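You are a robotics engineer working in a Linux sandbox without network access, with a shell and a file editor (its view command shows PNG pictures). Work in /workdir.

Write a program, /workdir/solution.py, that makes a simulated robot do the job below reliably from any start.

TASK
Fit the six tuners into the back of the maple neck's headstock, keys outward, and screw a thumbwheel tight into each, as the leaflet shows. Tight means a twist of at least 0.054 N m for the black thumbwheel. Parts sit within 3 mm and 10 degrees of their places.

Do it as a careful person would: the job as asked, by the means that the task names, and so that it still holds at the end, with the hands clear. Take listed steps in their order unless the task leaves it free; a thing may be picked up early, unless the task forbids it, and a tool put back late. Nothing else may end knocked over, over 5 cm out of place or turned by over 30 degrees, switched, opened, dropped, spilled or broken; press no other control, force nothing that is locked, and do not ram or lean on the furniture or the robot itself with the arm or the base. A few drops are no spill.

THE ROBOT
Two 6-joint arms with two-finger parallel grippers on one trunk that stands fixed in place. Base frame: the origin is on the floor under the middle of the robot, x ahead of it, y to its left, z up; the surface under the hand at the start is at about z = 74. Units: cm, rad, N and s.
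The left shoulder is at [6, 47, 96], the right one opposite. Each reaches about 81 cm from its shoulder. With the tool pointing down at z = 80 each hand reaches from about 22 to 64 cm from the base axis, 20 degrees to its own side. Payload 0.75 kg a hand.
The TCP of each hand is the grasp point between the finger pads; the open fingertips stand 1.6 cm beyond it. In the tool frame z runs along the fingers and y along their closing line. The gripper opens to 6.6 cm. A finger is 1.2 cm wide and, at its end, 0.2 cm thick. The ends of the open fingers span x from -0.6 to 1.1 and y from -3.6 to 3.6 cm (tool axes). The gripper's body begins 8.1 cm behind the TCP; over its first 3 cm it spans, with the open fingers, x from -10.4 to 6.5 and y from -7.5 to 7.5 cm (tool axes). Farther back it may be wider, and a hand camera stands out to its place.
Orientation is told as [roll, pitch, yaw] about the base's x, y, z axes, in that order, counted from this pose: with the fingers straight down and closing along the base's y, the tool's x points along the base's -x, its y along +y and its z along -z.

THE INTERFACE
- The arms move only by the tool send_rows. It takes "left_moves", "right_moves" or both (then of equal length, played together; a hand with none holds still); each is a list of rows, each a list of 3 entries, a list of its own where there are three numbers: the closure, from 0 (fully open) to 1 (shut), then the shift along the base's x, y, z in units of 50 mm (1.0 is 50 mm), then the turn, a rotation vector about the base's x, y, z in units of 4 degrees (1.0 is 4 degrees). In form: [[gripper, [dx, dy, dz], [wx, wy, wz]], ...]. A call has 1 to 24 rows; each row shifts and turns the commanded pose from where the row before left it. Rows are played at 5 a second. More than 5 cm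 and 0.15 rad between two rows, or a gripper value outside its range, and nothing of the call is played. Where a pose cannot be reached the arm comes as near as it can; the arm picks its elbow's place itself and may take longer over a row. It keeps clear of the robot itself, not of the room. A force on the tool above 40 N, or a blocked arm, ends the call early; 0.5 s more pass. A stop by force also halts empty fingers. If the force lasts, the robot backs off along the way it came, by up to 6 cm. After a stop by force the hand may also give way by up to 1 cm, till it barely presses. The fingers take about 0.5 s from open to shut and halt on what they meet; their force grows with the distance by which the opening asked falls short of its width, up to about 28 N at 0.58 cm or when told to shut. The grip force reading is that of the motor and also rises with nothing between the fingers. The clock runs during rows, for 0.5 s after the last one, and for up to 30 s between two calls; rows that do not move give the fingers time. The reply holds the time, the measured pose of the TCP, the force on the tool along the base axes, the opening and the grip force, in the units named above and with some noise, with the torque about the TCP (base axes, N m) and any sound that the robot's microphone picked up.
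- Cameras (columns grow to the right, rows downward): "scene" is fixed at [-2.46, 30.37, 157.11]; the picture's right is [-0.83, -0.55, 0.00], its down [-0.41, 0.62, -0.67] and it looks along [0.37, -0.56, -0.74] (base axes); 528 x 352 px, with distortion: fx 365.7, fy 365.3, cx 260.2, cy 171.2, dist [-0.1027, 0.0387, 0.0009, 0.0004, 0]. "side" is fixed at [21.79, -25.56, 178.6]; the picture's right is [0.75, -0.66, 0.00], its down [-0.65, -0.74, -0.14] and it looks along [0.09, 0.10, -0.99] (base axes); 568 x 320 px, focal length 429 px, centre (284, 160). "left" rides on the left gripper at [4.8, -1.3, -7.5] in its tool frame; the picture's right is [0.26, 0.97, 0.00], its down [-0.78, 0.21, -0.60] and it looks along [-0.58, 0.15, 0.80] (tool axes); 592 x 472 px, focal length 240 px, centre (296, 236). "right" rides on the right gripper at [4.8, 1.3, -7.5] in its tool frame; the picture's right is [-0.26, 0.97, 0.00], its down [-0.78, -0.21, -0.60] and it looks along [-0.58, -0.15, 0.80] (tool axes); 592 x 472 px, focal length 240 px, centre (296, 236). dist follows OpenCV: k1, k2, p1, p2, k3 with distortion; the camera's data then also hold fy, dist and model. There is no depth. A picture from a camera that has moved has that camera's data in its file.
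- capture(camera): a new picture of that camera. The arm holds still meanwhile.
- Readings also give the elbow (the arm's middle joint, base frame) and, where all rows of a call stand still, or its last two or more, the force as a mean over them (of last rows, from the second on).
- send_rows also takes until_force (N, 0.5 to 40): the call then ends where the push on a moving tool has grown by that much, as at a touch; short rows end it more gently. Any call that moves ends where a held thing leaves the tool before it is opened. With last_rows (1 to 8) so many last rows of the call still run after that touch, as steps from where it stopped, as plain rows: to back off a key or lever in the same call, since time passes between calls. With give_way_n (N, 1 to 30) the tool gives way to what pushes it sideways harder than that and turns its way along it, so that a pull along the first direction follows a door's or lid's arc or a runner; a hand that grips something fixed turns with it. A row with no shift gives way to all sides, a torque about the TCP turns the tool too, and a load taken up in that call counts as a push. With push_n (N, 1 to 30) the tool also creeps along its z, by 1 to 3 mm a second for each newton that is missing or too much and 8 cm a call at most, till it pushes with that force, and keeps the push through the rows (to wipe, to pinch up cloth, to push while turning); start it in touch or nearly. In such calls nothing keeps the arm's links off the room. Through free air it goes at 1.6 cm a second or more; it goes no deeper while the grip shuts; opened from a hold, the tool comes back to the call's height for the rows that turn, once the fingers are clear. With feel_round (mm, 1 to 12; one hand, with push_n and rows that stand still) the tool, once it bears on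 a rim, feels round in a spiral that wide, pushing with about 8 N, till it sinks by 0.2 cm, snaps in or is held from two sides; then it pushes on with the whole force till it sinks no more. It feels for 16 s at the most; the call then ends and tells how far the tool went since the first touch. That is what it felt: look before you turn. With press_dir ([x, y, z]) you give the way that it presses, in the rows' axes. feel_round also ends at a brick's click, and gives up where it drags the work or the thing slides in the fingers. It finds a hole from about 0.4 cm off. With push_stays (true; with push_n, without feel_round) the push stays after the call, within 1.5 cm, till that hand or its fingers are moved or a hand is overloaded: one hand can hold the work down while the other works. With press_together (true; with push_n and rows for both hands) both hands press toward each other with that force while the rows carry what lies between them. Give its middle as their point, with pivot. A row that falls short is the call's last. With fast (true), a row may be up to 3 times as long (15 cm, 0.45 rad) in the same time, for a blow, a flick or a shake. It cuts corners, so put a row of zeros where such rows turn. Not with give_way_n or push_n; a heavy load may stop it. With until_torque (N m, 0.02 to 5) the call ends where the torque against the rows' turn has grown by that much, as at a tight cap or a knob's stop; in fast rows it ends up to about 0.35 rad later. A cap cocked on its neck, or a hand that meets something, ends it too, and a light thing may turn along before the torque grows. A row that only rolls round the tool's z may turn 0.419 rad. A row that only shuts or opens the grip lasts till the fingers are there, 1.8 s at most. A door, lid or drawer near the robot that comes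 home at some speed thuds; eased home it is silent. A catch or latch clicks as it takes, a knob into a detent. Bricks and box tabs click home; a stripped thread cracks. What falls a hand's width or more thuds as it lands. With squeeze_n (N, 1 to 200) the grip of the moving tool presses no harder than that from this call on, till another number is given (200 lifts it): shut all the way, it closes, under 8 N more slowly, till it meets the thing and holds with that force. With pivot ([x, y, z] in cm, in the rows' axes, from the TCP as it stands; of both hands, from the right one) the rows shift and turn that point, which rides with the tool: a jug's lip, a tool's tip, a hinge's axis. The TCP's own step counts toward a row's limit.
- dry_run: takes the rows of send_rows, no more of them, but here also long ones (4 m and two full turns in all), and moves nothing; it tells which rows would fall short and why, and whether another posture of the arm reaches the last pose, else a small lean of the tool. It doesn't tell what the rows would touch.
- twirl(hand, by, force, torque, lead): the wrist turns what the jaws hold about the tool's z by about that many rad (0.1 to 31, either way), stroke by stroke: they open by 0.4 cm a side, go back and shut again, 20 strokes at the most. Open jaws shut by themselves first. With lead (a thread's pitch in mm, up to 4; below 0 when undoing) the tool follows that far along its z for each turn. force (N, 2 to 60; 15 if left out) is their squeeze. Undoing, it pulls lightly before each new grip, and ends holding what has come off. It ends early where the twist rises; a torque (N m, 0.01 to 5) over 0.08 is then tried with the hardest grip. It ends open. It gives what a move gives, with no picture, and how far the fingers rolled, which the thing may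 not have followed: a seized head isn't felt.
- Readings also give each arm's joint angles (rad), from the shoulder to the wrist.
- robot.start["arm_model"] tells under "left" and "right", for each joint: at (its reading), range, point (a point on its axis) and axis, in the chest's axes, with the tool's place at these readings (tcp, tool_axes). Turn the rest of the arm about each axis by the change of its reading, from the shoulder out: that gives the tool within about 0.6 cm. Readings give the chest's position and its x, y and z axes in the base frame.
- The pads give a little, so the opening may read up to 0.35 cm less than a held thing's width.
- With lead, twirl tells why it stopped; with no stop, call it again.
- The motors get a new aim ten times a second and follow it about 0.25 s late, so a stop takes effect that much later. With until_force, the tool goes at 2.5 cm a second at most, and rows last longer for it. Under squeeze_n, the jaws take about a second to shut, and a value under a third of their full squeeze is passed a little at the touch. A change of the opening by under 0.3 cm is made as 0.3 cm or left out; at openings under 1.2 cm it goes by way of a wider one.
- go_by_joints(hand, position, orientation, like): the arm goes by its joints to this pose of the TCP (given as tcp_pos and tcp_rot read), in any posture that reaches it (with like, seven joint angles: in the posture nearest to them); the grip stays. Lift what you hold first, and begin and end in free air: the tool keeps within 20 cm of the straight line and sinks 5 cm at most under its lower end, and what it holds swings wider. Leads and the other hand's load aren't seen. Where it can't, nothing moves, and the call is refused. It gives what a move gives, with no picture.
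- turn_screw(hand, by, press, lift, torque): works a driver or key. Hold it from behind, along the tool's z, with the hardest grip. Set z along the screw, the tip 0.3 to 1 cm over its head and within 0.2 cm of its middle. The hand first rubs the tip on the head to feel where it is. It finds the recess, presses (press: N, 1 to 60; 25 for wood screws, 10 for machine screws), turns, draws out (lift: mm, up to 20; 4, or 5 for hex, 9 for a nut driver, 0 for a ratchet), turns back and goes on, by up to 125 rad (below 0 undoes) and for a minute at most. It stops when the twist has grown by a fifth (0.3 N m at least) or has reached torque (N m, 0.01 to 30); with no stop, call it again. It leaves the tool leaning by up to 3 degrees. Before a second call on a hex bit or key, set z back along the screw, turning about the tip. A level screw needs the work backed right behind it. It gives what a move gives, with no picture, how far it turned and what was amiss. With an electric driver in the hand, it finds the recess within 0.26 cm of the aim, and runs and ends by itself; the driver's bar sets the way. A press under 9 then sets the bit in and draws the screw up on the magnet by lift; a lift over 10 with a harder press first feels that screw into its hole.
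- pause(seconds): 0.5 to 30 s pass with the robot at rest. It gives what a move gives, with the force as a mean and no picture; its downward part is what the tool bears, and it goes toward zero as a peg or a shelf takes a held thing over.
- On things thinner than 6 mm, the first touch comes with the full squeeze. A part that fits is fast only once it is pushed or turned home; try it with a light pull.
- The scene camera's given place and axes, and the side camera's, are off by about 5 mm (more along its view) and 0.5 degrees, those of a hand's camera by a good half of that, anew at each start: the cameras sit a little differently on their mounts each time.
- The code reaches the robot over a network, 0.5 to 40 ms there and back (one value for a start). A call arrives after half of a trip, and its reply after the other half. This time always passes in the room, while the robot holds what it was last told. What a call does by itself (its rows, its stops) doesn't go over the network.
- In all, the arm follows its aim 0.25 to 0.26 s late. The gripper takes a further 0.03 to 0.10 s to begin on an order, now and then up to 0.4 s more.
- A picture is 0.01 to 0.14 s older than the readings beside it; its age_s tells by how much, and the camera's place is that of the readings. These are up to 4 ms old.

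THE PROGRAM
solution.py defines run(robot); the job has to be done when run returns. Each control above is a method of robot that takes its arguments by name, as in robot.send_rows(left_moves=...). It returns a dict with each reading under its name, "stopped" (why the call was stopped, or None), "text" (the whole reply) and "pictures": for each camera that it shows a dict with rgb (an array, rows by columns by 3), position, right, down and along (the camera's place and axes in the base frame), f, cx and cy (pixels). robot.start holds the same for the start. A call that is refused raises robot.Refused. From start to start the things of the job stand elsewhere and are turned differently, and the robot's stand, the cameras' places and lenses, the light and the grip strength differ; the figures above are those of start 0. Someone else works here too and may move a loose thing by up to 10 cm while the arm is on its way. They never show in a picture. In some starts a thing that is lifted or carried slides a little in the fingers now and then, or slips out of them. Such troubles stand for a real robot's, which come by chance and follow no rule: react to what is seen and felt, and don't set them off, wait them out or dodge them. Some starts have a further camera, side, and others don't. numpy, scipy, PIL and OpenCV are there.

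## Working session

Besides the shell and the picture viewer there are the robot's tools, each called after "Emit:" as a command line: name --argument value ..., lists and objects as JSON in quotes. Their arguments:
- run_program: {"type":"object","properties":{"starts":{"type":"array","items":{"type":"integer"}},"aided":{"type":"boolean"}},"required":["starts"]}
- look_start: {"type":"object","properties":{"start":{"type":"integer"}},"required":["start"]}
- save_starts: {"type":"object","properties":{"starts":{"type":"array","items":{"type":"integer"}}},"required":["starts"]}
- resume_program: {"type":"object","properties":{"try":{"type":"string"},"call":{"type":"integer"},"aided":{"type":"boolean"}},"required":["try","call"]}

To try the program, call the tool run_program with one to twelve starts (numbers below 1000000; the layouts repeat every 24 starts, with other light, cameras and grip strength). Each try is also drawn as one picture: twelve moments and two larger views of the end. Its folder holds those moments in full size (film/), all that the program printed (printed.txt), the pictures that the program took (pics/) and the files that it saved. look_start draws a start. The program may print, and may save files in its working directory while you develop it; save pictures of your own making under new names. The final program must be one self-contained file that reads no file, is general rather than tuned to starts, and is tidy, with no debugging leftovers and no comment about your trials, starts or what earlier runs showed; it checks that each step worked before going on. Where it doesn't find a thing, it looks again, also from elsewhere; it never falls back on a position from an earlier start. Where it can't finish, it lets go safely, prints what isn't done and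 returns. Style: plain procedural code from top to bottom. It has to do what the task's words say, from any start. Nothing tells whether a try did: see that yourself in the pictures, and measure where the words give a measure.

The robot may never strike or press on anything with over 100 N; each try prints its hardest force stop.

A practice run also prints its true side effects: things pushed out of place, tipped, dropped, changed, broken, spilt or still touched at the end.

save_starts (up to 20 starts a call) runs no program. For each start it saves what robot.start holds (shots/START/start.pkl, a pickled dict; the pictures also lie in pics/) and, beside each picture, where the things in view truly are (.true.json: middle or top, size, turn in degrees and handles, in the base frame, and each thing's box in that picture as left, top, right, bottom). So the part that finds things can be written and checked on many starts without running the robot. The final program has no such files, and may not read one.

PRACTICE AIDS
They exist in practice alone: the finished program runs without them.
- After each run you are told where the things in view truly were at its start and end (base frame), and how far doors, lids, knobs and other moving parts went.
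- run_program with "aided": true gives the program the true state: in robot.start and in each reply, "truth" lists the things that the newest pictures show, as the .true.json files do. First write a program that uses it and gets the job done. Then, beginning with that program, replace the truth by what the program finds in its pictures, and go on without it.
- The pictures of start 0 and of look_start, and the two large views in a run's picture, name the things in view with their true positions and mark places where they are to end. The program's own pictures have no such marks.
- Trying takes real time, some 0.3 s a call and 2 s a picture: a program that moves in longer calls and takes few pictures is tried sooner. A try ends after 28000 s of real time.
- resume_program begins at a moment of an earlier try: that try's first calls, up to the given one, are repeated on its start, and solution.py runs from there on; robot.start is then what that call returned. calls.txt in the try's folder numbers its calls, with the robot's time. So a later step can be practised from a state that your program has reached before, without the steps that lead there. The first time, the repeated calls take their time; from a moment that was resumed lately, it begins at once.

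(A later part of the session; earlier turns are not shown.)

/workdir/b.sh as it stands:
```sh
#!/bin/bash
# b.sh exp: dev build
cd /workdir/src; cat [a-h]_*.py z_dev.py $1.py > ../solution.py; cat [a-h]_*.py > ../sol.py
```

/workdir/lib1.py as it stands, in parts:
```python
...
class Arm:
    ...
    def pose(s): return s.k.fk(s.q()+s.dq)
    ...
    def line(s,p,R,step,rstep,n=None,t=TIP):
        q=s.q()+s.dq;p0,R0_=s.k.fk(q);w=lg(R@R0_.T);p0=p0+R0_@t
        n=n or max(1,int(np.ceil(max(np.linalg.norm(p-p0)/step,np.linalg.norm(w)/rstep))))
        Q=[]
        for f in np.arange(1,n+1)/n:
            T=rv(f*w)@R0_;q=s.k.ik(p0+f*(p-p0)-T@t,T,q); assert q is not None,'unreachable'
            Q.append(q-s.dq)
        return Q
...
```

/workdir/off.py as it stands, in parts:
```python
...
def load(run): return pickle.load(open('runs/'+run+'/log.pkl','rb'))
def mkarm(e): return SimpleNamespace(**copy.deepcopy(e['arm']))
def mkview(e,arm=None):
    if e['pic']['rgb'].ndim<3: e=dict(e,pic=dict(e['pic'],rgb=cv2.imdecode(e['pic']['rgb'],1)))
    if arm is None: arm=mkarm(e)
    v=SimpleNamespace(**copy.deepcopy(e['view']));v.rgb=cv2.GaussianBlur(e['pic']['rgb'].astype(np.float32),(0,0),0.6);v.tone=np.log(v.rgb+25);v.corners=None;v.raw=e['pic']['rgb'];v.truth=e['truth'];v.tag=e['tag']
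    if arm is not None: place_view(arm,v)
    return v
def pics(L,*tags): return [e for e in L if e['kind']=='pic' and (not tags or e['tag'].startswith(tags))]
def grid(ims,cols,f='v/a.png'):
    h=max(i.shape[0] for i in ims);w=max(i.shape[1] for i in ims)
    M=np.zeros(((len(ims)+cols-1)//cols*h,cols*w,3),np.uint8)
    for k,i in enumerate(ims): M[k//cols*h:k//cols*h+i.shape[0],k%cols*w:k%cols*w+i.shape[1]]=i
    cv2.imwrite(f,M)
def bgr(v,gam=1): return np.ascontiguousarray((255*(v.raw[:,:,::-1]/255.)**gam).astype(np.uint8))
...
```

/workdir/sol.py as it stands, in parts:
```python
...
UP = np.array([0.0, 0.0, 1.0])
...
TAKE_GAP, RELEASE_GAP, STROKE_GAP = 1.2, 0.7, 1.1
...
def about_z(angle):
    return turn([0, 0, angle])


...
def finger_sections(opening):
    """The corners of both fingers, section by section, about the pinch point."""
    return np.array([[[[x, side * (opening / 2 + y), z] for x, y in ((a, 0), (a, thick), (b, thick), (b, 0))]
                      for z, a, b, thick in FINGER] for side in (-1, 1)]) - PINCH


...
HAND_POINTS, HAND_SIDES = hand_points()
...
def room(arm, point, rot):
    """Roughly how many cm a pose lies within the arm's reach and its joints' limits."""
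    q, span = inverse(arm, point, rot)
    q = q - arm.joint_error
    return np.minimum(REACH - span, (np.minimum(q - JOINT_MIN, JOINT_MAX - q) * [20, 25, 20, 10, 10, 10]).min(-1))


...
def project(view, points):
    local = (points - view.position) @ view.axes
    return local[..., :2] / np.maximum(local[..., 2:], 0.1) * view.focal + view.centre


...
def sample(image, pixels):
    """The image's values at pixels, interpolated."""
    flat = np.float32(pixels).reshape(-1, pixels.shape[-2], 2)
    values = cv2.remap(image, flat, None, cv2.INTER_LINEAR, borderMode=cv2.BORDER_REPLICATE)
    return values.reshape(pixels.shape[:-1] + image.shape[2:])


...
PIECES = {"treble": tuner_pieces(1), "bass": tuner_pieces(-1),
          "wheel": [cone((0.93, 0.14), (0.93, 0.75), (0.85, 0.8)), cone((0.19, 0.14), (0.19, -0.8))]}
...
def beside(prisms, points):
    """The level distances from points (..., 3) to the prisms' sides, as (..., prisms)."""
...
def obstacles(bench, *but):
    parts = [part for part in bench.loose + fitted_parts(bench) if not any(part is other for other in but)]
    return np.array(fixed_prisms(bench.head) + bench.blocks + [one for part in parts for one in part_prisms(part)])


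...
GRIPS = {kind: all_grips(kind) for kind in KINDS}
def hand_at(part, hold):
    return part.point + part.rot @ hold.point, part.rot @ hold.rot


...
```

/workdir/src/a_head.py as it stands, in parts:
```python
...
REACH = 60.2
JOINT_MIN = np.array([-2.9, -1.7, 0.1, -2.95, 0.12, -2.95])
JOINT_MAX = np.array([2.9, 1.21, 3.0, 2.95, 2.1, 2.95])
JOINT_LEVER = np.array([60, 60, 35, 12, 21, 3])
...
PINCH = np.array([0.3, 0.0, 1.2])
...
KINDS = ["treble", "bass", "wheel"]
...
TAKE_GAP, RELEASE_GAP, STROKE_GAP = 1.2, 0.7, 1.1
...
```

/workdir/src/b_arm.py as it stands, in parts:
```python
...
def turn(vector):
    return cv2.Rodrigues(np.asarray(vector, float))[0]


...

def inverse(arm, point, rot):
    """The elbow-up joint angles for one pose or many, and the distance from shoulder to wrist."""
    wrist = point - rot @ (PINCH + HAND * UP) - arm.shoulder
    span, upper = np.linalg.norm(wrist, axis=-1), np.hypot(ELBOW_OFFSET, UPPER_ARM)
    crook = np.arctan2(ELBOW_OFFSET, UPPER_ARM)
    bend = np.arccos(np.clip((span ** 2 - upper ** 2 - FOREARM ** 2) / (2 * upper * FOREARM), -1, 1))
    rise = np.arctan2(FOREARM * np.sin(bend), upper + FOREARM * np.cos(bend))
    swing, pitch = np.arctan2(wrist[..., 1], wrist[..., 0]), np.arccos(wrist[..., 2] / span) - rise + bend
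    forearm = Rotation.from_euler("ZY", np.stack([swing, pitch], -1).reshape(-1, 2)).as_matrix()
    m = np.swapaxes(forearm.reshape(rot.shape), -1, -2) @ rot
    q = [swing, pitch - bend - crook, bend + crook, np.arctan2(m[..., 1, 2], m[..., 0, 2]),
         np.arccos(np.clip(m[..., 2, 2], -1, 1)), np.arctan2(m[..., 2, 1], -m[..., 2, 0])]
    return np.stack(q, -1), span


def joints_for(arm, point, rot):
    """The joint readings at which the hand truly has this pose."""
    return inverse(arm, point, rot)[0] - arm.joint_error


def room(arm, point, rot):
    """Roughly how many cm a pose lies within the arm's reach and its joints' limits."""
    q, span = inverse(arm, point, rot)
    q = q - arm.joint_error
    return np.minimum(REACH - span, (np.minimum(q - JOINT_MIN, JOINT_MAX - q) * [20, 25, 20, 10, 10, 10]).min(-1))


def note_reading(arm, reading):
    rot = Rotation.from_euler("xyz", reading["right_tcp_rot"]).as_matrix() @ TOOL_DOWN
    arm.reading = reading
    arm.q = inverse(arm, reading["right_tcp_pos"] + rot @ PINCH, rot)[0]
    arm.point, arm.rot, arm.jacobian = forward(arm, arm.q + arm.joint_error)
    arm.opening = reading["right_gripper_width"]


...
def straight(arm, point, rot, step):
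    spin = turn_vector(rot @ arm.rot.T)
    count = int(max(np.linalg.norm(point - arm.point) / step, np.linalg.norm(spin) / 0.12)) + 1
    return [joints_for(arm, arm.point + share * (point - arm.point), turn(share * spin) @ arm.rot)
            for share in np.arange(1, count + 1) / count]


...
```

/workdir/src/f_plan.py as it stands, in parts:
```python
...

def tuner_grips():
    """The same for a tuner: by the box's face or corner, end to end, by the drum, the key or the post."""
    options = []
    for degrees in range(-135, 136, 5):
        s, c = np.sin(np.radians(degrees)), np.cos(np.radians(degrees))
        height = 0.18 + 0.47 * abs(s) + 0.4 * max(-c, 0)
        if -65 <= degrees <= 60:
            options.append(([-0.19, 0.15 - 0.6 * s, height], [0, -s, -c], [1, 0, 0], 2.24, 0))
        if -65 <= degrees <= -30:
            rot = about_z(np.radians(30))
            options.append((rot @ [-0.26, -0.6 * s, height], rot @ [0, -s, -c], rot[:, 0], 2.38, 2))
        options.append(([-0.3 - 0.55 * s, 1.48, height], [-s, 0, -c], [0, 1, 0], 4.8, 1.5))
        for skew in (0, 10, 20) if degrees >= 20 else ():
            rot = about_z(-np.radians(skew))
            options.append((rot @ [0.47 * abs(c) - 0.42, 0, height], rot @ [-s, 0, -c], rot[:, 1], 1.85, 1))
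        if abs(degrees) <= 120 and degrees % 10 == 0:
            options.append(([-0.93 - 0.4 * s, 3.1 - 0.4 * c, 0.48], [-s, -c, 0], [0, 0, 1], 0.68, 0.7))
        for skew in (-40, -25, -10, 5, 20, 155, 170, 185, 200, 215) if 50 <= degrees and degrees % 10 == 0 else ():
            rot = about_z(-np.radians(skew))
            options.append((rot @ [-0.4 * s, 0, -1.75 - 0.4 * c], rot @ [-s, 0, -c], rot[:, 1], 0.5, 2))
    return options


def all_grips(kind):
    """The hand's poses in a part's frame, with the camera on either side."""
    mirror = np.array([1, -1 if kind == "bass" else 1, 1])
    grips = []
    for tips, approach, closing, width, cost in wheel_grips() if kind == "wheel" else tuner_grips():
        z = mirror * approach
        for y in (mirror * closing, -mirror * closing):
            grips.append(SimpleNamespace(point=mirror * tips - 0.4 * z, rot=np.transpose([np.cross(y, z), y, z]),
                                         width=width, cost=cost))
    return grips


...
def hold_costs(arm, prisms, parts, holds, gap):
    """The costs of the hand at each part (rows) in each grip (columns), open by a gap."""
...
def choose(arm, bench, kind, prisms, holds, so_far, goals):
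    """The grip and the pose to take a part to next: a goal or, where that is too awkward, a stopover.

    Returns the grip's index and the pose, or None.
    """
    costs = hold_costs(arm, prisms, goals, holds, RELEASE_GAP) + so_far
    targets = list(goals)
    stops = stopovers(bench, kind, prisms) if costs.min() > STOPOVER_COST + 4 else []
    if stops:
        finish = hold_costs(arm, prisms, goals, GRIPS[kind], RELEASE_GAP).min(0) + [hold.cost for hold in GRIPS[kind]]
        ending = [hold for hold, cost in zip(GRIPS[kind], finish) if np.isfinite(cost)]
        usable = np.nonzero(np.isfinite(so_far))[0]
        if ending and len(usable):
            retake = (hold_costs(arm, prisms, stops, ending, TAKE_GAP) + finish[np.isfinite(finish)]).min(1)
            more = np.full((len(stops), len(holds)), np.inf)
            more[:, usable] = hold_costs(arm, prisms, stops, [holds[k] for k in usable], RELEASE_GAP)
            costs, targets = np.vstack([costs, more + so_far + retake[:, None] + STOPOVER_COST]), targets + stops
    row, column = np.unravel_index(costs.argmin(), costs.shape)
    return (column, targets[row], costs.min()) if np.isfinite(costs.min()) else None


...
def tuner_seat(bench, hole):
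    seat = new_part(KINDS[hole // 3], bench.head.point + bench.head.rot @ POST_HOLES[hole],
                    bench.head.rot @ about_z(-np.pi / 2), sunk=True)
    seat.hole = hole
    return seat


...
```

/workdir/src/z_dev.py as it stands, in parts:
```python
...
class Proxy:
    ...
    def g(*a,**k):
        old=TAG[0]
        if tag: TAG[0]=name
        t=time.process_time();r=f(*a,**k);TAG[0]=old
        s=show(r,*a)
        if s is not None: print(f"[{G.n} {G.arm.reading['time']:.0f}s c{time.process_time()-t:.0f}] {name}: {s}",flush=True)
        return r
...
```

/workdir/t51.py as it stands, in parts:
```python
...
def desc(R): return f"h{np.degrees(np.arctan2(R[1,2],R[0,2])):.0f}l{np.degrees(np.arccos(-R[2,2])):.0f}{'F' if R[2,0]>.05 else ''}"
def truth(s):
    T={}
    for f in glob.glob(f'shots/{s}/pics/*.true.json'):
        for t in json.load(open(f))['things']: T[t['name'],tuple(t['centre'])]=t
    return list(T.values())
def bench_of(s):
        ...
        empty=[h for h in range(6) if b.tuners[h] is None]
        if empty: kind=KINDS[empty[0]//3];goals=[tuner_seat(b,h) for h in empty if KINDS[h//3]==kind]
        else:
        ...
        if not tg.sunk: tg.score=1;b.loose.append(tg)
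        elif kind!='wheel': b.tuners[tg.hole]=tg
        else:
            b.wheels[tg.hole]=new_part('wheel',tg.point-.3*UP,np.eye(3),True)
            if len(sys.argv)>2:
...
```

View /workdir/v/a.png

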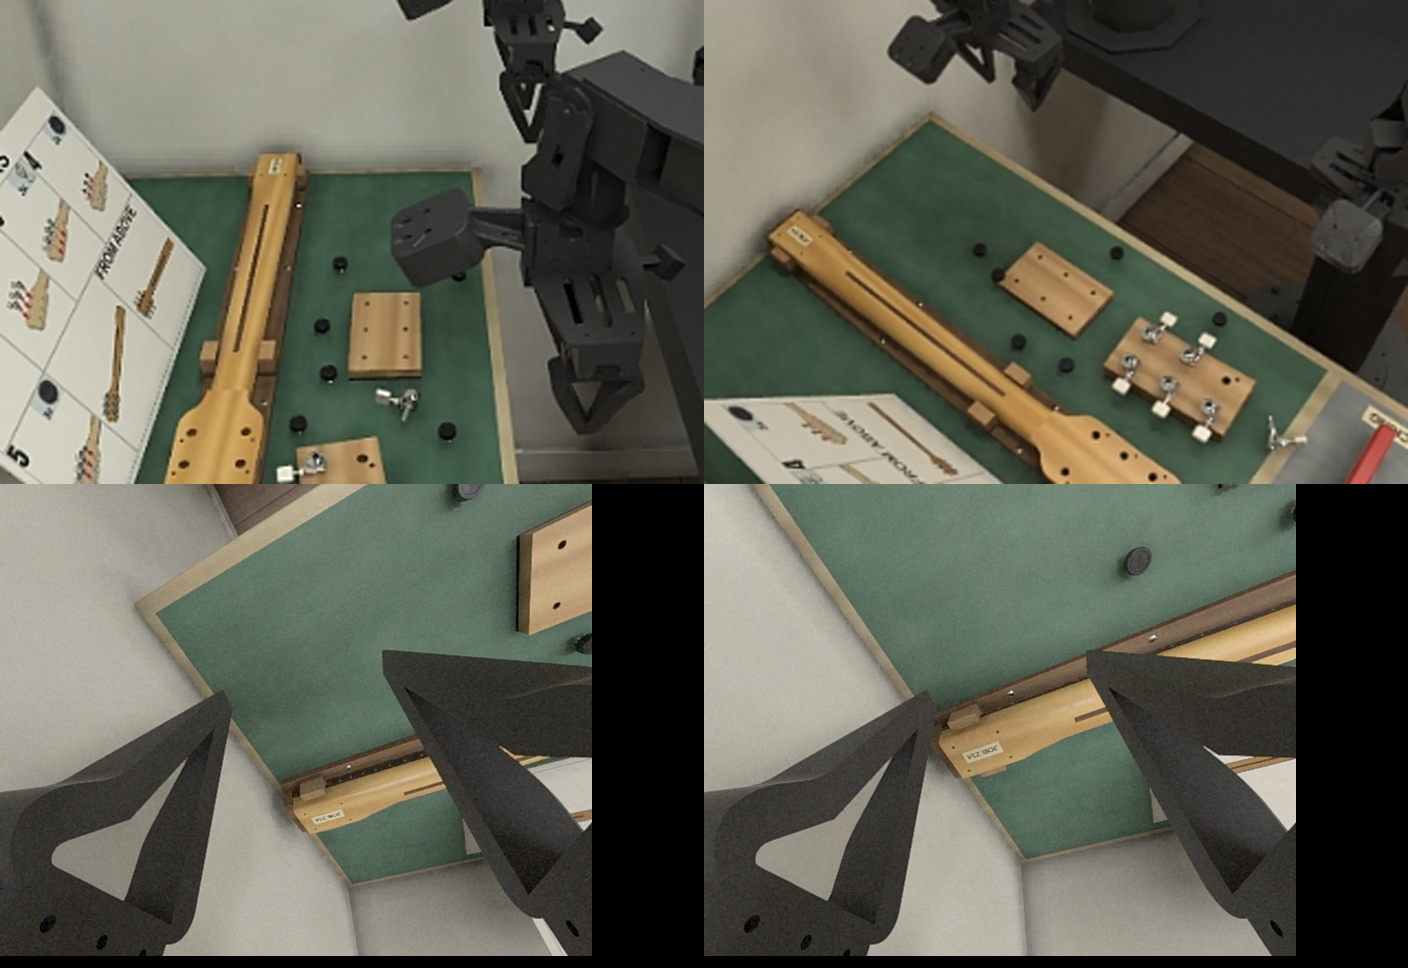

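```bash
cd /workdir; python3 - <<'E'
def sub(p,a,b,n=1):
    s=open(p).read();assert s.count(a)>=1,(p,a);open(p,'w').write(s.replace(a,b) if n==0 else s.replace(a,b,n))
sub('src/a_head.py','2.9, 1.21,','2.9, 1.22,')
sub('src/f_plan.py','''        for skew in (0, 10, 20) if degrees >= 20 else ():
            rot = about_z(-np.radians(skew))
            options.append((rot @ [0.47 * abs(c) - 0.42, 0, height], rot @ [-s, 0, -c], rot[:, 1], 1.85, 1))''','''        for skew, depth in ((-8, 0.3), (0, 0.42), (10, 0.45), (20, 0.42), (27, 0.33)) if degrees >= 20 else ():
            rot = about_z(-np.radians(skew))
            options.append((rot @ [0.47 * abs(c) - depth, 0, height], rot @ [-s, 0, -c], rot[:, 1], 1.85, 5.5 - 10 * depth))''')
sub('src/f_plan.py','rot = about_z(np.radians(30))\n            options.append((rot @ [-0.26, -0.6 * s, height]','rot = about_z(np.radians(32))\n            options.append((rot @ [-0.26, -0.5 * s, height]')
sub('t51.py',"elif kind!='wheel': b.tuners[tg.hole]=tg","""elif kind!='wheel':
            if np.linalg.norm((tuner_seat(b,2).point-arm.shoulder)[:2])>75.8: b.head.point[1]-=2;tg=tuner_seat(b,tg.hole)
            b.tuners[tg.hole]=tg""")
sub('t51.py',"goals=[tuner_seat(b,h) for h in empty if KINDS[h//3]==kind]","goals=[tuner_seat(b,h) for h in empty if KINDS[h//3]==kind]")
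sub('src/f_plan.py',"    costs = hold_costs(arm, prisms, goals, holds, RELEASE_GAP) + so_far\n","    costs = hold_costs(arm, prisms, goals, holds, RELEASE_GAP) + so_far - 2 * np.array([[goal.hole % 3] for goal in goals])\n")
E
./b.sh x3; python3 t51.py "(2,7,14,1)" s; python3 -c "
from t51 import *
print([t for t in truth(2) if 'neck' in t['name']])"
```

```text
2 4s t2.38/8>0 t2.38/11>1(h42l40,h32l40) NONE treble [array([37.4, -0.2, 75.4])]
7 3s t2.38/8>0 t2.38/13>1(h37l40,h32l40) NONE treble [array([ 51.8, -11.9,  77.2])]
14 1s t_1.85/3>2 t2.24/3>1 NONE treble [array([43.7,  1.2, 75.4])]
1 3s t2.24/2>2 t2.24/3>1 t2.24/4>0 b2.24/1>5 b2.24/2>4 b2.24/4>3 w_1.8/-1>2[(45, 80)] w_1.8/1>1[(40, 85)] w_1.8/3>0[(30, 85)] w_1.8/-1>5[(40, 100)] w_1.8/1>4[(30, 100)] w_1.8/2>3[(20, 130)]
[{'name': 'maple guitar neck', 'centre': [64.3, -29.2, 77.6], 'size': [64.5, 8.4, 2.7], 'yaw': -90.0, 'tilt': 0, 'foot_top_z': [76.3, 78.9], 'box': [166, 247, 221, 288]}]
```

```bash
cd /workdir; cat > t53.py <<'E'
from t51 import *
arm=mkarm(load('023_start4')[0]);arm.joint_error=np.zeros(6)
np.set_printoptions(precision=2)
def det(part,hold,gap,P):
    p,R=hand_at(part,hold);H=p+(HAND_POINTS+((hold.width+gap)/2*HAND_SIDES)[:,None]*[0,1,0])@R.T
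    ab=H[:,2:]-P[:,-1];sd=beside(P,H);g=np.hypot(np.maximum(sd,0),np.maximum(ab,0))+np.minimum(np.maximum(sd,ab),0)-(0.1+.035*np.linalg.norm(HAND_POINTS,axis=1))[:,None]
    i,j=np.unravel_index(g.argmin(),g.shape);r=min(room(arm,p,R),room(arm,p+6*UP,R))
    return min(r,1)+3*min(g.min(),.2),f"w{hold.width} {desc(R)} s{R[2,1]:.2f} room{r:.2f} gap{g.min():.2f} pt{HAND_POINTS[i].round(1)} pr{P[j][[0,1,6]].round(1)}"
def best(part,P,gap,n=4,G=None):
    o=sorted(((*det(part,g,gap,P),g) for g in G or GRIPS[part.kind] if hand_at(part,g)[1][2,2]<-.3),key=lambda x:-x[0])[:n]
    for x in o: print('    ',x[1])
    return [x[2] for x in o]
if __name__=='__main__':
  b=bench_of(14);p=[p for p in b.loose if p.kind=='treble' and p.point[1]>0][0];print(14,p.point);best(p,obstacles(b,p),TAKE_GAP,7)
  for s in (2,7):
    b=bench_of(s);b.head.point[1]-=2
    for h in (2,5):
        print(s,h);G=best(tuner_seat(b,h),obstacles(b),RELEASE_GAP,3)
        for p in b.loose:
            if p.kind==KINDS[h//3] and p.sunk: print('  take',p.point);best(p,obstacles(b,p),TAKE_GAP,2,G)
E
python3 t53.py
```

```text
14 [43.69  1.21 75.4 ]
     w0.5 h124l42 s-0.27 room1.10 gap-0.46 pt[ 6.2  0.3 -9.7] pr[54.3 -4.2 78.6]
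     w0.5 h106l25F s0.27 room3.86 gap-0.47 pt[ 0.9 -1.3 -1.7] pr[36.8 -5.8 77.2]
     w0.5 h117l33 s-0.27 room3.24 gap-0.48 pt[-1.3  1.3 -1.7] pr[36.8 -5.8 77.2]
     w0.5 h111l49 s-0.51 room3.51 gap-0.50 pt[-1.4  1.5 -2.1] pr[36.8 -5.8 77.2]
     w0.5 h106l25 s-0.27 room3.95 gap-0.62 pt[-1.3  1.3 -1.7] pr[36.8 -5.8 77.2]
     w0.5 h117l33F s0.27 room3.08 gap-0.63 pt[-10.7  -3.  -11. ] pr[54.3 -4.2 78.6]
     w0.5 h85l18F s0.27 room4.29 gap-0.71 pt[ 0.9 -1.3 -1.7] pr[36.8 -5.8 77.2]
2 2
     w2.38 h32l55 s0.00 room1.07 gap0.03 pt[ 0.5 -0.4  0.4] pr[64.3 -6.2 78.6]
     w2.38 h32l60 s0.00 room0.08 gap0.03 pt[ 0.5 -0.4  0.4] pr[64.3 -6.2 78.6]
     w2.38 h32l50 s0.00 room-0.12 gap0.03 pt[ 0.5 -0.4  0.4] pr[64.3 -6.2 78.6]
  take [53.54 -0.35 77.2 ]
     w2.38 h42l50 s0.00 room-0.60 gap0.03 pt[ 0.5 -0.4  0.4] pr[51.3 -0.5 77.2]
     w2.38 h42l55 s0.00 room-0.68 gap-0.17 pt[ 1.2  0.  -2.9] pr[49.2 -1.  78.6]
  take [54.54 -5.75 77.2 ]
     w2.38 h42l50 s0.00 room-0.60 gap0.03 pt[ 0.5 -0.4  0.4] pr[51.3 -0.5 77.2]
     w2.38 h42l55 s0.00 room-0.77 gap0.03 pt[ 0.5 -0.4  0.4] pr[51.3 -0.5 77.2]
2 5
     w2.24 h0l55 s0.00 room0.48 gap0.03 pt[ 0.5 -0.4  0.4] pr[64.3 -6.2 78.6]
     w2.24 h0l50 s0.00 room-0.10 gap0.03 pt[ 0.5 -0.4  0.4] pr[64.3 -6.2 78.6]
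     w2.24 h0l60 s0.00 room0.61 gap-0.23 pt[ 6.2  2.3 -9.7] pr[49.2 -1.  78.6]
  take [48.2   4.36 77.2 ]
     w2.24 h10l60 s0.00 room3.92 gap0.03 pt[ 0.5 -0.4  0.4] pr[51.3 -0.5 77.2]
     w2.24 h10l55 s0.00 room4.25 gap0.03 pt[ 0.5 -0.4  0.4] pr[51.3 -0.5 77.2]
  take [49.2  -1.04 77.2 ]
     w2.24 h10l60 s0.00 room6.00 gap0.03 pt[ 0.5 -0.4  0.4] pr[51.3 -0.5 77.2]
     w2.24 h10l55 s0.00 room5.52 gap0.03 pt[ 0.5 -0.4  0.4] pr[51.3 -0.5 77.2]
7 2
     w2.38 h32l55 s0.00 room1.07 gap0.03 pt[ 0.5 -0.4  0.4] pr[64.3 -6.2 78.6]
     w2.38 h32l60 s0.00 room0.08 gap0.03 pt[ 0.5 -0.4  0.4] pr[64.3 -6.2 78.6]
     w2.38 h32l50 s0.00 room-0.12 gap0.03 pt[ 0.5 -0.4  0.4] pr[64.3 -6.2 78.6]
  take [50.89 -0.92 77.2 ]
     w2.38 h37l55 s0.00 room0.60 gap0.03 pt[ 0.5 -0.4  0.4] pr[49.1 -6.4 77.2]
     w2.38 h37l50 s0.00 room0.40 gap0.03 pt[ 0.5 -0.4  0.4] pr[49.1 -6.4 77.2]
  take [51.39 -6.42 77.2 ]
     w2.38 h37l55 s0.00 room0.57 gap-0.17 pt[ 1.2  0.  -2.9] pr[47.  -6.8 78.6]
     w2.38 h37l50 s0.00 room-0.29 gap0.03 pt[ 0.5 -0.4  0.4] pr[49.1 -6.4 77.2]
  take [ 51.79 -11.92  77.2 ]
     w2.38 h37l50 s0.00 room-1.43 gap0.03 pt[ 0.5 -0.4  0.4] pr[49.1 -6.4 77.2]
     w2.38 h37l55 s0.00 room-1.64 gap-0.17 pt[ 1.2  0.  -2.9] pr[ 47.4 -12.3  78.6]
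7 5
     w2.24 h0l55 s0.00 room0.48 gap0.03 pt[ 0.5 -0.4  0.4] pr[64.3 -6.2 78.6]
     w2.24 h0l50 s0.00 room-0.10 gap0.03 pt[ 0.5 -0.4  0.4] pr[64.3 -6.2 78.6]
     w2.24 h0l60 s0.00 room0.61 gap-0.24 pt[ 6.2  2.3 -9.7] pr[50.9 -0.9 78.6]
  take [46.98 -6.77 77.2 ]
     w2.24 h5l60 s0.00 room6.24 gap0.03 pt[ 0.5 -0.4  0.4] pr[49.1 -6.4 77.2]
     w2.24 h5l55 s0.00 room5.99 gap0.03 pt[ 0.5 -0.4  0.4] pr[49.1 -6.4 77.2]
  take [ 47.38 -12.27  77.2 ]
     w2.24 h5l60 s0.00 room4.41 gap0.03 pt[ 0.5 -0.4  0.4] pr[49.1 -6.4 77.2]
     w2.24 h5l55 s0.00 room5.47 gap0.03 pt[ 0.5 -0.4  0.4] pr[49.1 -6.4 77.2]
```

```bash
cd /workdir; python3 - <<'E'
from off import *
L=load('023_start4');P=pics(L,'survey');m=[e for e in L if e['kind']=='mark'][0];o=m['bench'].head.point
ims=[]
for e in (P[10],P[11],P[23]):
  v=mkview(e)
  for z in (74,78.9):
    X,Y=np.meshgrid(np.arange(450)/15-22+o[0],-46-np.arange(300)/15+o[1]);im=sample(bgr(v,.7),project(v,np.dstack([X,Y,X*0+z])))
    for y in range(-46,-66,-2): cv2.putText(im,f'{y}_',(0,(-46-y)*15),0,.4,(0,0,255));cv2.line(im,(240,(-46-y)*15),(255,(-46-y)*15),(0,0,255))
    ims.append(im)
grid(ims,2)
E
```

```text
(no output)
```

View /workdir/v/a.png

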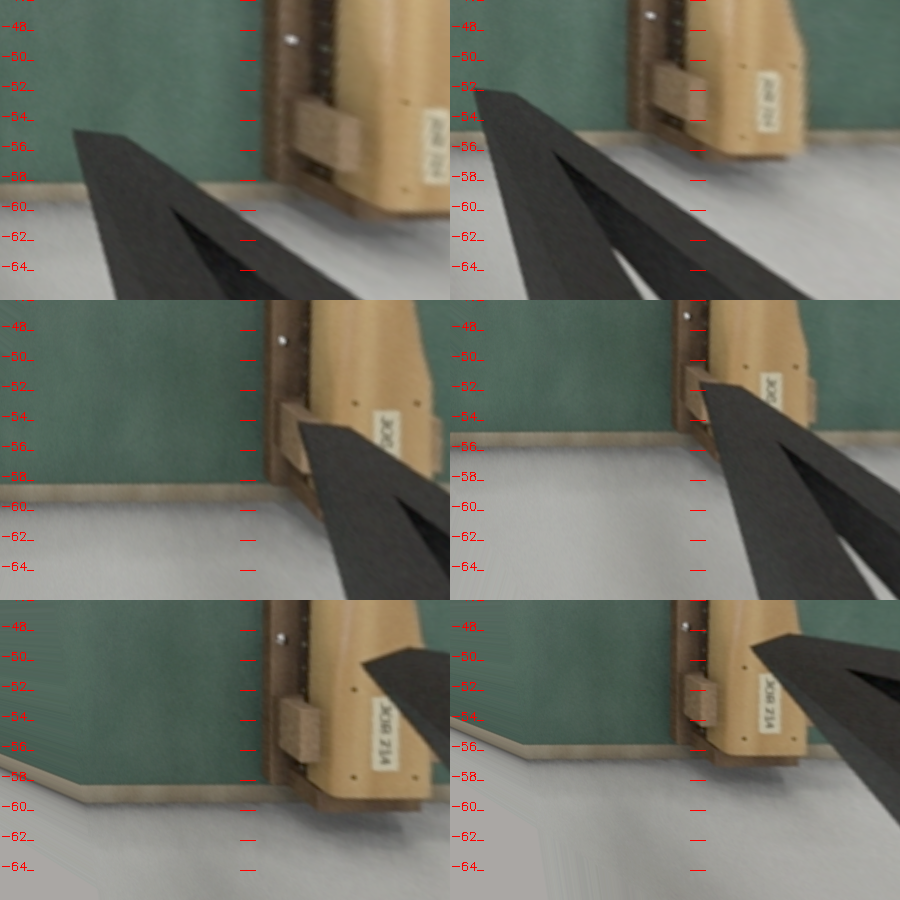

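```bash
cd /workdir; python3 - <<'E'
from t53 import *
b=bench_of(14);p=[p for p in b.loose if p.kind=='treble' and p.point[1]>0][0];print(14,p.point,p.rot,[t for t in truth(14) if 'treble' in t['name']])
for w in (1.85,.68): best(p,obstacles(b,p),TAKE_GAP,7,[g for g in GRIPS['treble'] if g.width==w])
E
```

```text
14 [43.69  1.21 75.4 ] [[ 0.1  -0.61  0.79]
 [ 0.13 -0.78 -0.62]
 [ 0.99  0.16 -0.  ]] [{'name': 'treble side tuner', 'centre': [42.3, 0.4, 75.3], 'size': [2.8, 4.8, 4.0], 'yaw': 52.0, 'tilt': 90, 'foot_top_z': [73.5, 77.0], 'box': [196, 153, 240, 188]}, {'name': 'treble side tuner', 'centre': [40.5, -5.5, 76.6], 'size': [2.8, 4.8, 4.0], 'yaw': -90.0, 'tilt': 0, 'foot_top_z': [74.6, 78.6], 'box': [143, 116, 174, 166]}, {'name': 'treble side tuner', 'centre': [31.3, -16.7, 75.3], 'size': [2.8, 4.8, 4.0], 'yaw': -105.0, 'tilt': 90, 'foot_top_z': [73.5, 77.0], 'box': [7, 0, 75, 10]}]
     w1.85 h-128l1 s0.02 room-3.60 gap0.47 pt[-1.4  1.5 -2.1] pr[36.8 -5.8 77.2]
     w1.85 h-128l1 s-0.02 room-3.60 gap0.75 pt[ 1.  -1.5 -2.1] pr[36.8 -5.8 77.2]
     w1.85 h-53l5 s-0.02 room-3.61 gap0.59 pt[ 1.  -1.5 -2.1] pr[36.8 -5.8 77.2]
     w1.85 h157l5 s0.02 room-3.61 gap0.69 pt[-1.3  1.3 -1.7] pr[36.8 -5.8 77.2]
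     w1.85 h-53l5F s0.02 room-3.63 gap0.31 pt[-1.4  1.5 -2.1] pr[36.8 -5.8 77.2]
     w1.85 h157l5F s-0.02 room-3.63 gap0.91 pt[-0.5  0.4  0.4] pr[54.3 -5.  74. ]
     w1.85 h-46l10 s-0.02 room-3.68 gap0.44 pt[ 1.  -1.5 -2.1] pr[36.8 -5.8 77.2]
     w0.68 h52l1 s0.00 room1.82 gap-1.00 pt[ 0.8  1.1 -1.3] pr[36.8 -5.8 77.2]
     w0.68 h52l11 s0.00 room5.51 gap-1.13 pt[ 0.8  1.1 -1.3] pr[36.8 -5.8 77.2]
     w0.68 h52l21 s0.00 room4.88 gap-1.23 pt[ 0.8  1.1 -1.3] pr[36.8 -5.8 77.2]
     w0.68 h52l31 s0.00 room1.84 gap-1.41 pt[ 0.9  1.3 -1.7] pr[36.8 -5.8 77.2]
     w0.68 h52l1 s-0.00 room-1.83 gap-1.13 pt[-1.1 -1.1 -1.3] pr[36.8 -5.8 77.2]
     w0.68 h52l11F s-0.00 room-1.81 gap-1.30 pt[-1.1 -1.1 -1.3] pr[36.8 -5.8 77.2]
     w0.68 h52l21F s-0.00 room-1.78 gap-1.40 pt[-1.1 -1.1 -1.3] pr[36.8 -5.8 77.2]
```

```bash
cd /workdir; python3 - <<'E'
def sub(p,a,b,n=1):
    s=open(p).read();assert s.count(a)>=1,(p,a);open(p,'w').write(s.replace(a,b) if n==0 else s.replace(a,b,n))
p='src/f_plan.py';s=open(p).read()
a=s.index('def tuner_grips');b=s.index('def all_grips')
s=s[:a]+'''def tuner_grips():
    """The same for a tuner: by the box's face or corner, end to end, by the drum, key, bushing or post."""
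    options = []

    def add(skew, tips, approach, closing, width, cost):
        rot = about_z(-np.radians(skew))
        options.append((rot @ tips, rot @ approach, rot @ closing, width, cost))

    for degrees in range(-135, 136, 5):
        s, c = np.sin(np.radians(degrees)), np.cos(np.radians(degrees))
        height = 0.18 + 0.47 * abs(s) + 0.4 * max(-c, 0)
        if -65 <= degrees <= 60:
            add(0, [-0.19, 0.15 - 0.6 * s, height], [0, -s, -c], [1, 0, 0], 2.24, 0)
        for skew in (-25, -35) if -65 <= degrees <= -30 else ():
            add(skew, [-0.26, -0.3 * s, height], [0, -s, -c], [1, 0, 0], 2.38, 2.5)
        add(0, [-0.3 - 0.55 * s, 1.48, height], [-s, 0, -c], [0, 1, 0], 4.8, 1.5)
        for skew, depth in ((-8, 0.3), (0, 0.42), (10, 0.45), (20, 0.42), (27, 0.33)) if degrees >= 20 else ():
            add(skew, [0.47 * abs(c) - depth, 0, height], [-s, 0, -c], [0, 1, 0], 1.85, 5.5 - 10 * depth)
        if abs(degrees) <= 120 and degrees % 10 == 0:
            add(0, [-0.93 - 0.4 * s, 3.1 - 0.4 * c, 0.48], [-s, -c, 0], [0, 0, 1], 0.68, 0.7)
        for skew in range(-45, 30, 12) if 70 <= degrees and degrees % 10 == 0 else ():
            add(skew, [-0.4 * s, 0, -1.75 - 0.4 * c], [-s, 0, -c], [0, 1, 0], 0.5, 2)
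            add(skew + 190, [-0.4 * s, 0, -1.85 - 0.4 * c], [-s, 0, -c], [0, 1, 0], 0.5, 2)
            if degrees >= 90:
                add(skew, [-0.4 * s, 0, -0.9 - 0.6 * c], [-s, 0, -c], [0, 1, 0], 0.92, 2.5)
    return options


'''+s[b:]
open(p,'w').write(s)
sub('t51.py',"""            if np.linalg.norm((tuner_seat(b,2).point-arm.shoulder)[:2])>75.8: b.head.point[1]-=2;tg=tuner_seat(b,tg.hole)\n""","")
E
./b.sh x3; cat > t54.py <<'E'
from off import *
from scipy.spatial import ConvexHull
np.set_printoptions(precision=2)
names='key drum box collar shaft bush post pin'.split()
H=[ConvexHull(p).equations for p in PIECES['treble']]
def fpts(op):
    S=finger_sections(op);o=[]
    for f in S:
        for k in range(2):
            for t in np.linspace(0,1,22):
                q=f[k]+t*(f[k+1]-f[k])
                o+=[q[0]+u*(q[3]-q[0])+w*(q[1]-q[0]) for u in np.linspace(0,1,8) for w in np.linspace(0,1,4)]
    return np.array(o)
rows={}
for g in GRIPS['treble'][::2]:
    worst=[]
    for i,h in enumerate(H):
        w=9
        for op in (g.width+.06,g.width+.6,g.width+1.2):
            P=g.point+fpts(op)@g.rot.T;d=(P@h[:,:3].T+h[:,3]).max(1).min()
            if op>g.width+.1 or d<-.03: w=min(w,d)
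        worst.append(w)
    i=np.argmin(worst);z=g.rot[:,2];y=g.rot[:,1]
    rows.setdefault((g.width,round(np.degrees(np.arctan2(y[0],y[1])))),[]).append(f"{np.degrees(np.arccos(-z[2])) if g.width!=.68 else np.degrees(np.arctan2(-z[0],-z[1])):.0f}:{names[i][:2]}{worst[i]:.2f}" if worst[i]<.1 else '')
for k,v in rows.items(): print(k,len(v),' '.join(x for x in v if x))
E
python3 t54.py
```

```text
(4.8, 0) 55 
(0.68, 0) 25 
(2.24, 90) 26 
(2.38, 65) 8 
(2.38, 55) 8 
(1.85, -8) 24 20:co0.01 25:co0.02 30:co0.03 35:co0.06 40:bo0.08 45:bo0.09 80:co0.10 85:co0.05 90:co0.02 95:co0.03 100:co0.03 105:co0.03 110:co0.03 115:co0.03 120:co0.02 125:co0.01 130:co0.01 135:co0.01
(1.85, 0) 24 
(1.85, 10) 24 
(1.85, 20) 24 
(1.85, 27) 24 20:bo-0.03 25:bo-0.03 30:bo-0.03 35:bo-0.03 40:bo-0.03 105:bo-0.03 110:bo-0.03 115:bo-0.03 120:bo-0.03 125:bo-0.03 130:bo-0.03 135:bo-0.03
(0.5, -45) 7 70:ke-0.12
(0.5, 145) 7 
(0.5, -33) 7 
(0.5, 157) 7 
(0.5, -21) 7 
(0.5, 169) 7 
(0.5, -9) 7 
(0.5, -179) 7 70:pi0.08
(0.5, 3) 7 
(0.5, -167) 7 70:ke-0.09
(0.5, 15) 7 
(0.5, -155) 7 70:ke-0.34
(0.5, 27) 7 
(0.5, -143) 7 70:ke-0.34 80:ke-0.06
(0.92, -45) 5 90:pi-0.03 100:pi-0.04 110:pi-0.05 120:pi-0.08 130:pi-0.06
(0.92, -33) 5 90:pi0.02 100:pi-0.02 110:pi0.03 120:pi0.05 130:pi0.08
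(0.92, -21) 5 
(0.92, -9) 5 
(0.92, 3) 5 
(0.92, 15) 5 
(0.92, 27) 5 
```

```bash
cd /workdir; python3 - <<'E'
def sub(p,a,b,n=1):
    s=open(p).read();assert s.count(a)>=1,(p,a);open(p,'w').write(s.replace(a,b) if n==0 else s.replace(a,b,n))
sub('src/f_plan.py','''        for skew in range(-45, 30, 12) if 70 <= degrees and degrees % 10 == 0 else ():''','''        for skew in range(-33, 30, 12) if degrees >= 80 and degrees % 10 == 0 else ():''')
sub('src/f_plan.py','skew + 190','skew + 180')
p='src/b_arm.py'
sub(p,'''def inverse(arm, point, rot):
    """The elbow-up joint angles for one pose or many, and the distance from shoulder to wrist."""''','''def inverse(arm, point, rot, roll=0.0):
    """The joint angles for one pose or many, and the distance from shoulder to wrist.

    The elbow is up; of the wrist's two ways, it takes that with the forearm's roll nearer the given one.
    """''')
sub(p,'''    q = [swing, pitch - bend - crook, bend + crook, np.arctan2(m[..., 1, 2], m[..., 0, 2]),
         np.arccos(np.clip(m[..., 2, 2], -1, 1)), np.arctan2(m[..., 2, 1], -m[..., 2, 0])]
''','''    way = np.where(m[..., 0, 2] * np.cos(roll) + m[..., 1, 2] * np.sin(roll) < 0, -1, 1)
    q = [swing, pitch - bend - crook, bend + crook, np.arctan2(way * m[..., 1, 2], way * m[..., 0, 2]),
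         way * np.arccos(np.clip(m[..., 2, 2], -1, 1)), np.arctan2(way * m[..., 2, 1], -way * m[..., 2, 0])]
''')
sub(p,'''def joints_for(arm, point, rot):
    """The joint readings at which the hand truly has this pose."""
    return inverse(arm, point, rot)[0] - arm.joint_error


def room(arm, point, rot):
    """Roughly how many cm a pose lies within the arm's reach and its joints' limits."""
    q, span = inverse(arm, point, rot)
    q = q - arm.joint_error
    return np.minimum(REACH - span, (np.minimum(q - JOINT_MIN, JOINT_MAX - q) * [20, 25, 20, 10, 10, 10]).min(-1))
''','''def joint_path(arm, poses, roll):
    """The joint readings at which the hand truly has these poses, one after the other."""
    path = []
    for point, rot in poses:
        q = inverse(arm, point, rot, roll)[0]
        path.append(q - arm.joint_error)
        roll = q[3]
    return path


def room(arm, point, rot):
    """Roughly how many cm a pose lies within the arm's reach and its joints' limits, and off a straight wrist."""
    q, span = inverse(arm, point, rot)
    spare = np.minimum(q - arm.joint_error - JOINT_MIN, JOINT_MAX - q + arm.joint_error) * [20, 15, 20, 10, 10, 10]
    return np.min([REACH - span, spare.min(-1), 12 * (np.abs(q[..., 4]) - 0.08)], axis=0)
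''')
sub(p,'''    arm.q = inverse(arm, reading["right_tcp_pos"] + rot @ PINCH, rot)[0]
''','''    arm.q = inverse(arm, reading["right_tcp_pos"] + rot @ PINCH, rot, reading["right_joint angles"][4])[0]
''')
sub(p,'''    return [joints_for(arm, arm.point + share * (point - arm.point), turn(share * spin) @ arm.rot)
            for share in np.arange(1, count + 1) / count]''','''    return joint_path(arm, [(arm.point + share * (point - arm.point), turn(share * spin) @ arm.rot)
                            for share in np.arange(1, count + 1) / count], arm.q[3])''')
sub('src/a_head.py','-2.95, 0.12, -2.95]','-2.95, -1.75, -2.95]')
E
grep -n "joints_for\|inverse(" src/[a-h]_*.py
```

```text
src/b_arm.py:65:def inverse(arm, point, rot, roll=0.0):
src/b_arm.py:88:        q = inverse(arm, point, rot, roll)[0]
src/b_arm.py:96:    q, span = inverse(arm, point, rot)
src/b_arm.py:104:    arm.q = inverse(arm, reading["right_tcp_pos"] + rot @ PINCH, rot, reading["right_joint angles"][4])[0]
src/b_arm.py:194:    first, last = joints_for(arm, begin, arm.rot), joints_for(arm, end, rot)
src/b_arm.py:202:    path += [joints_for(arm, end + (point - end) * (k + 1) / count, rot) for k in range(count)]
src/c_cam.py:30:        q=inverse(arm, picture["position"] - rot @ arm.given_mount[0], rot)[0])
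src/f_plan.py:67:        wrist = inverse(arm, points[tried], rots[tried])[0][:, [3, 5]]
src/h_work.py:181:        path = [joints_for(arm, *turning_pose(middle - 0.8 * UP, hold, heading)) for heading in headings[1:]]
src/h_work.py:186:        play(arm, led(arm, [joints_for(arm, *turning_pose(middle + lift * UP, hold, heading)) for lift, heading in back]))
```

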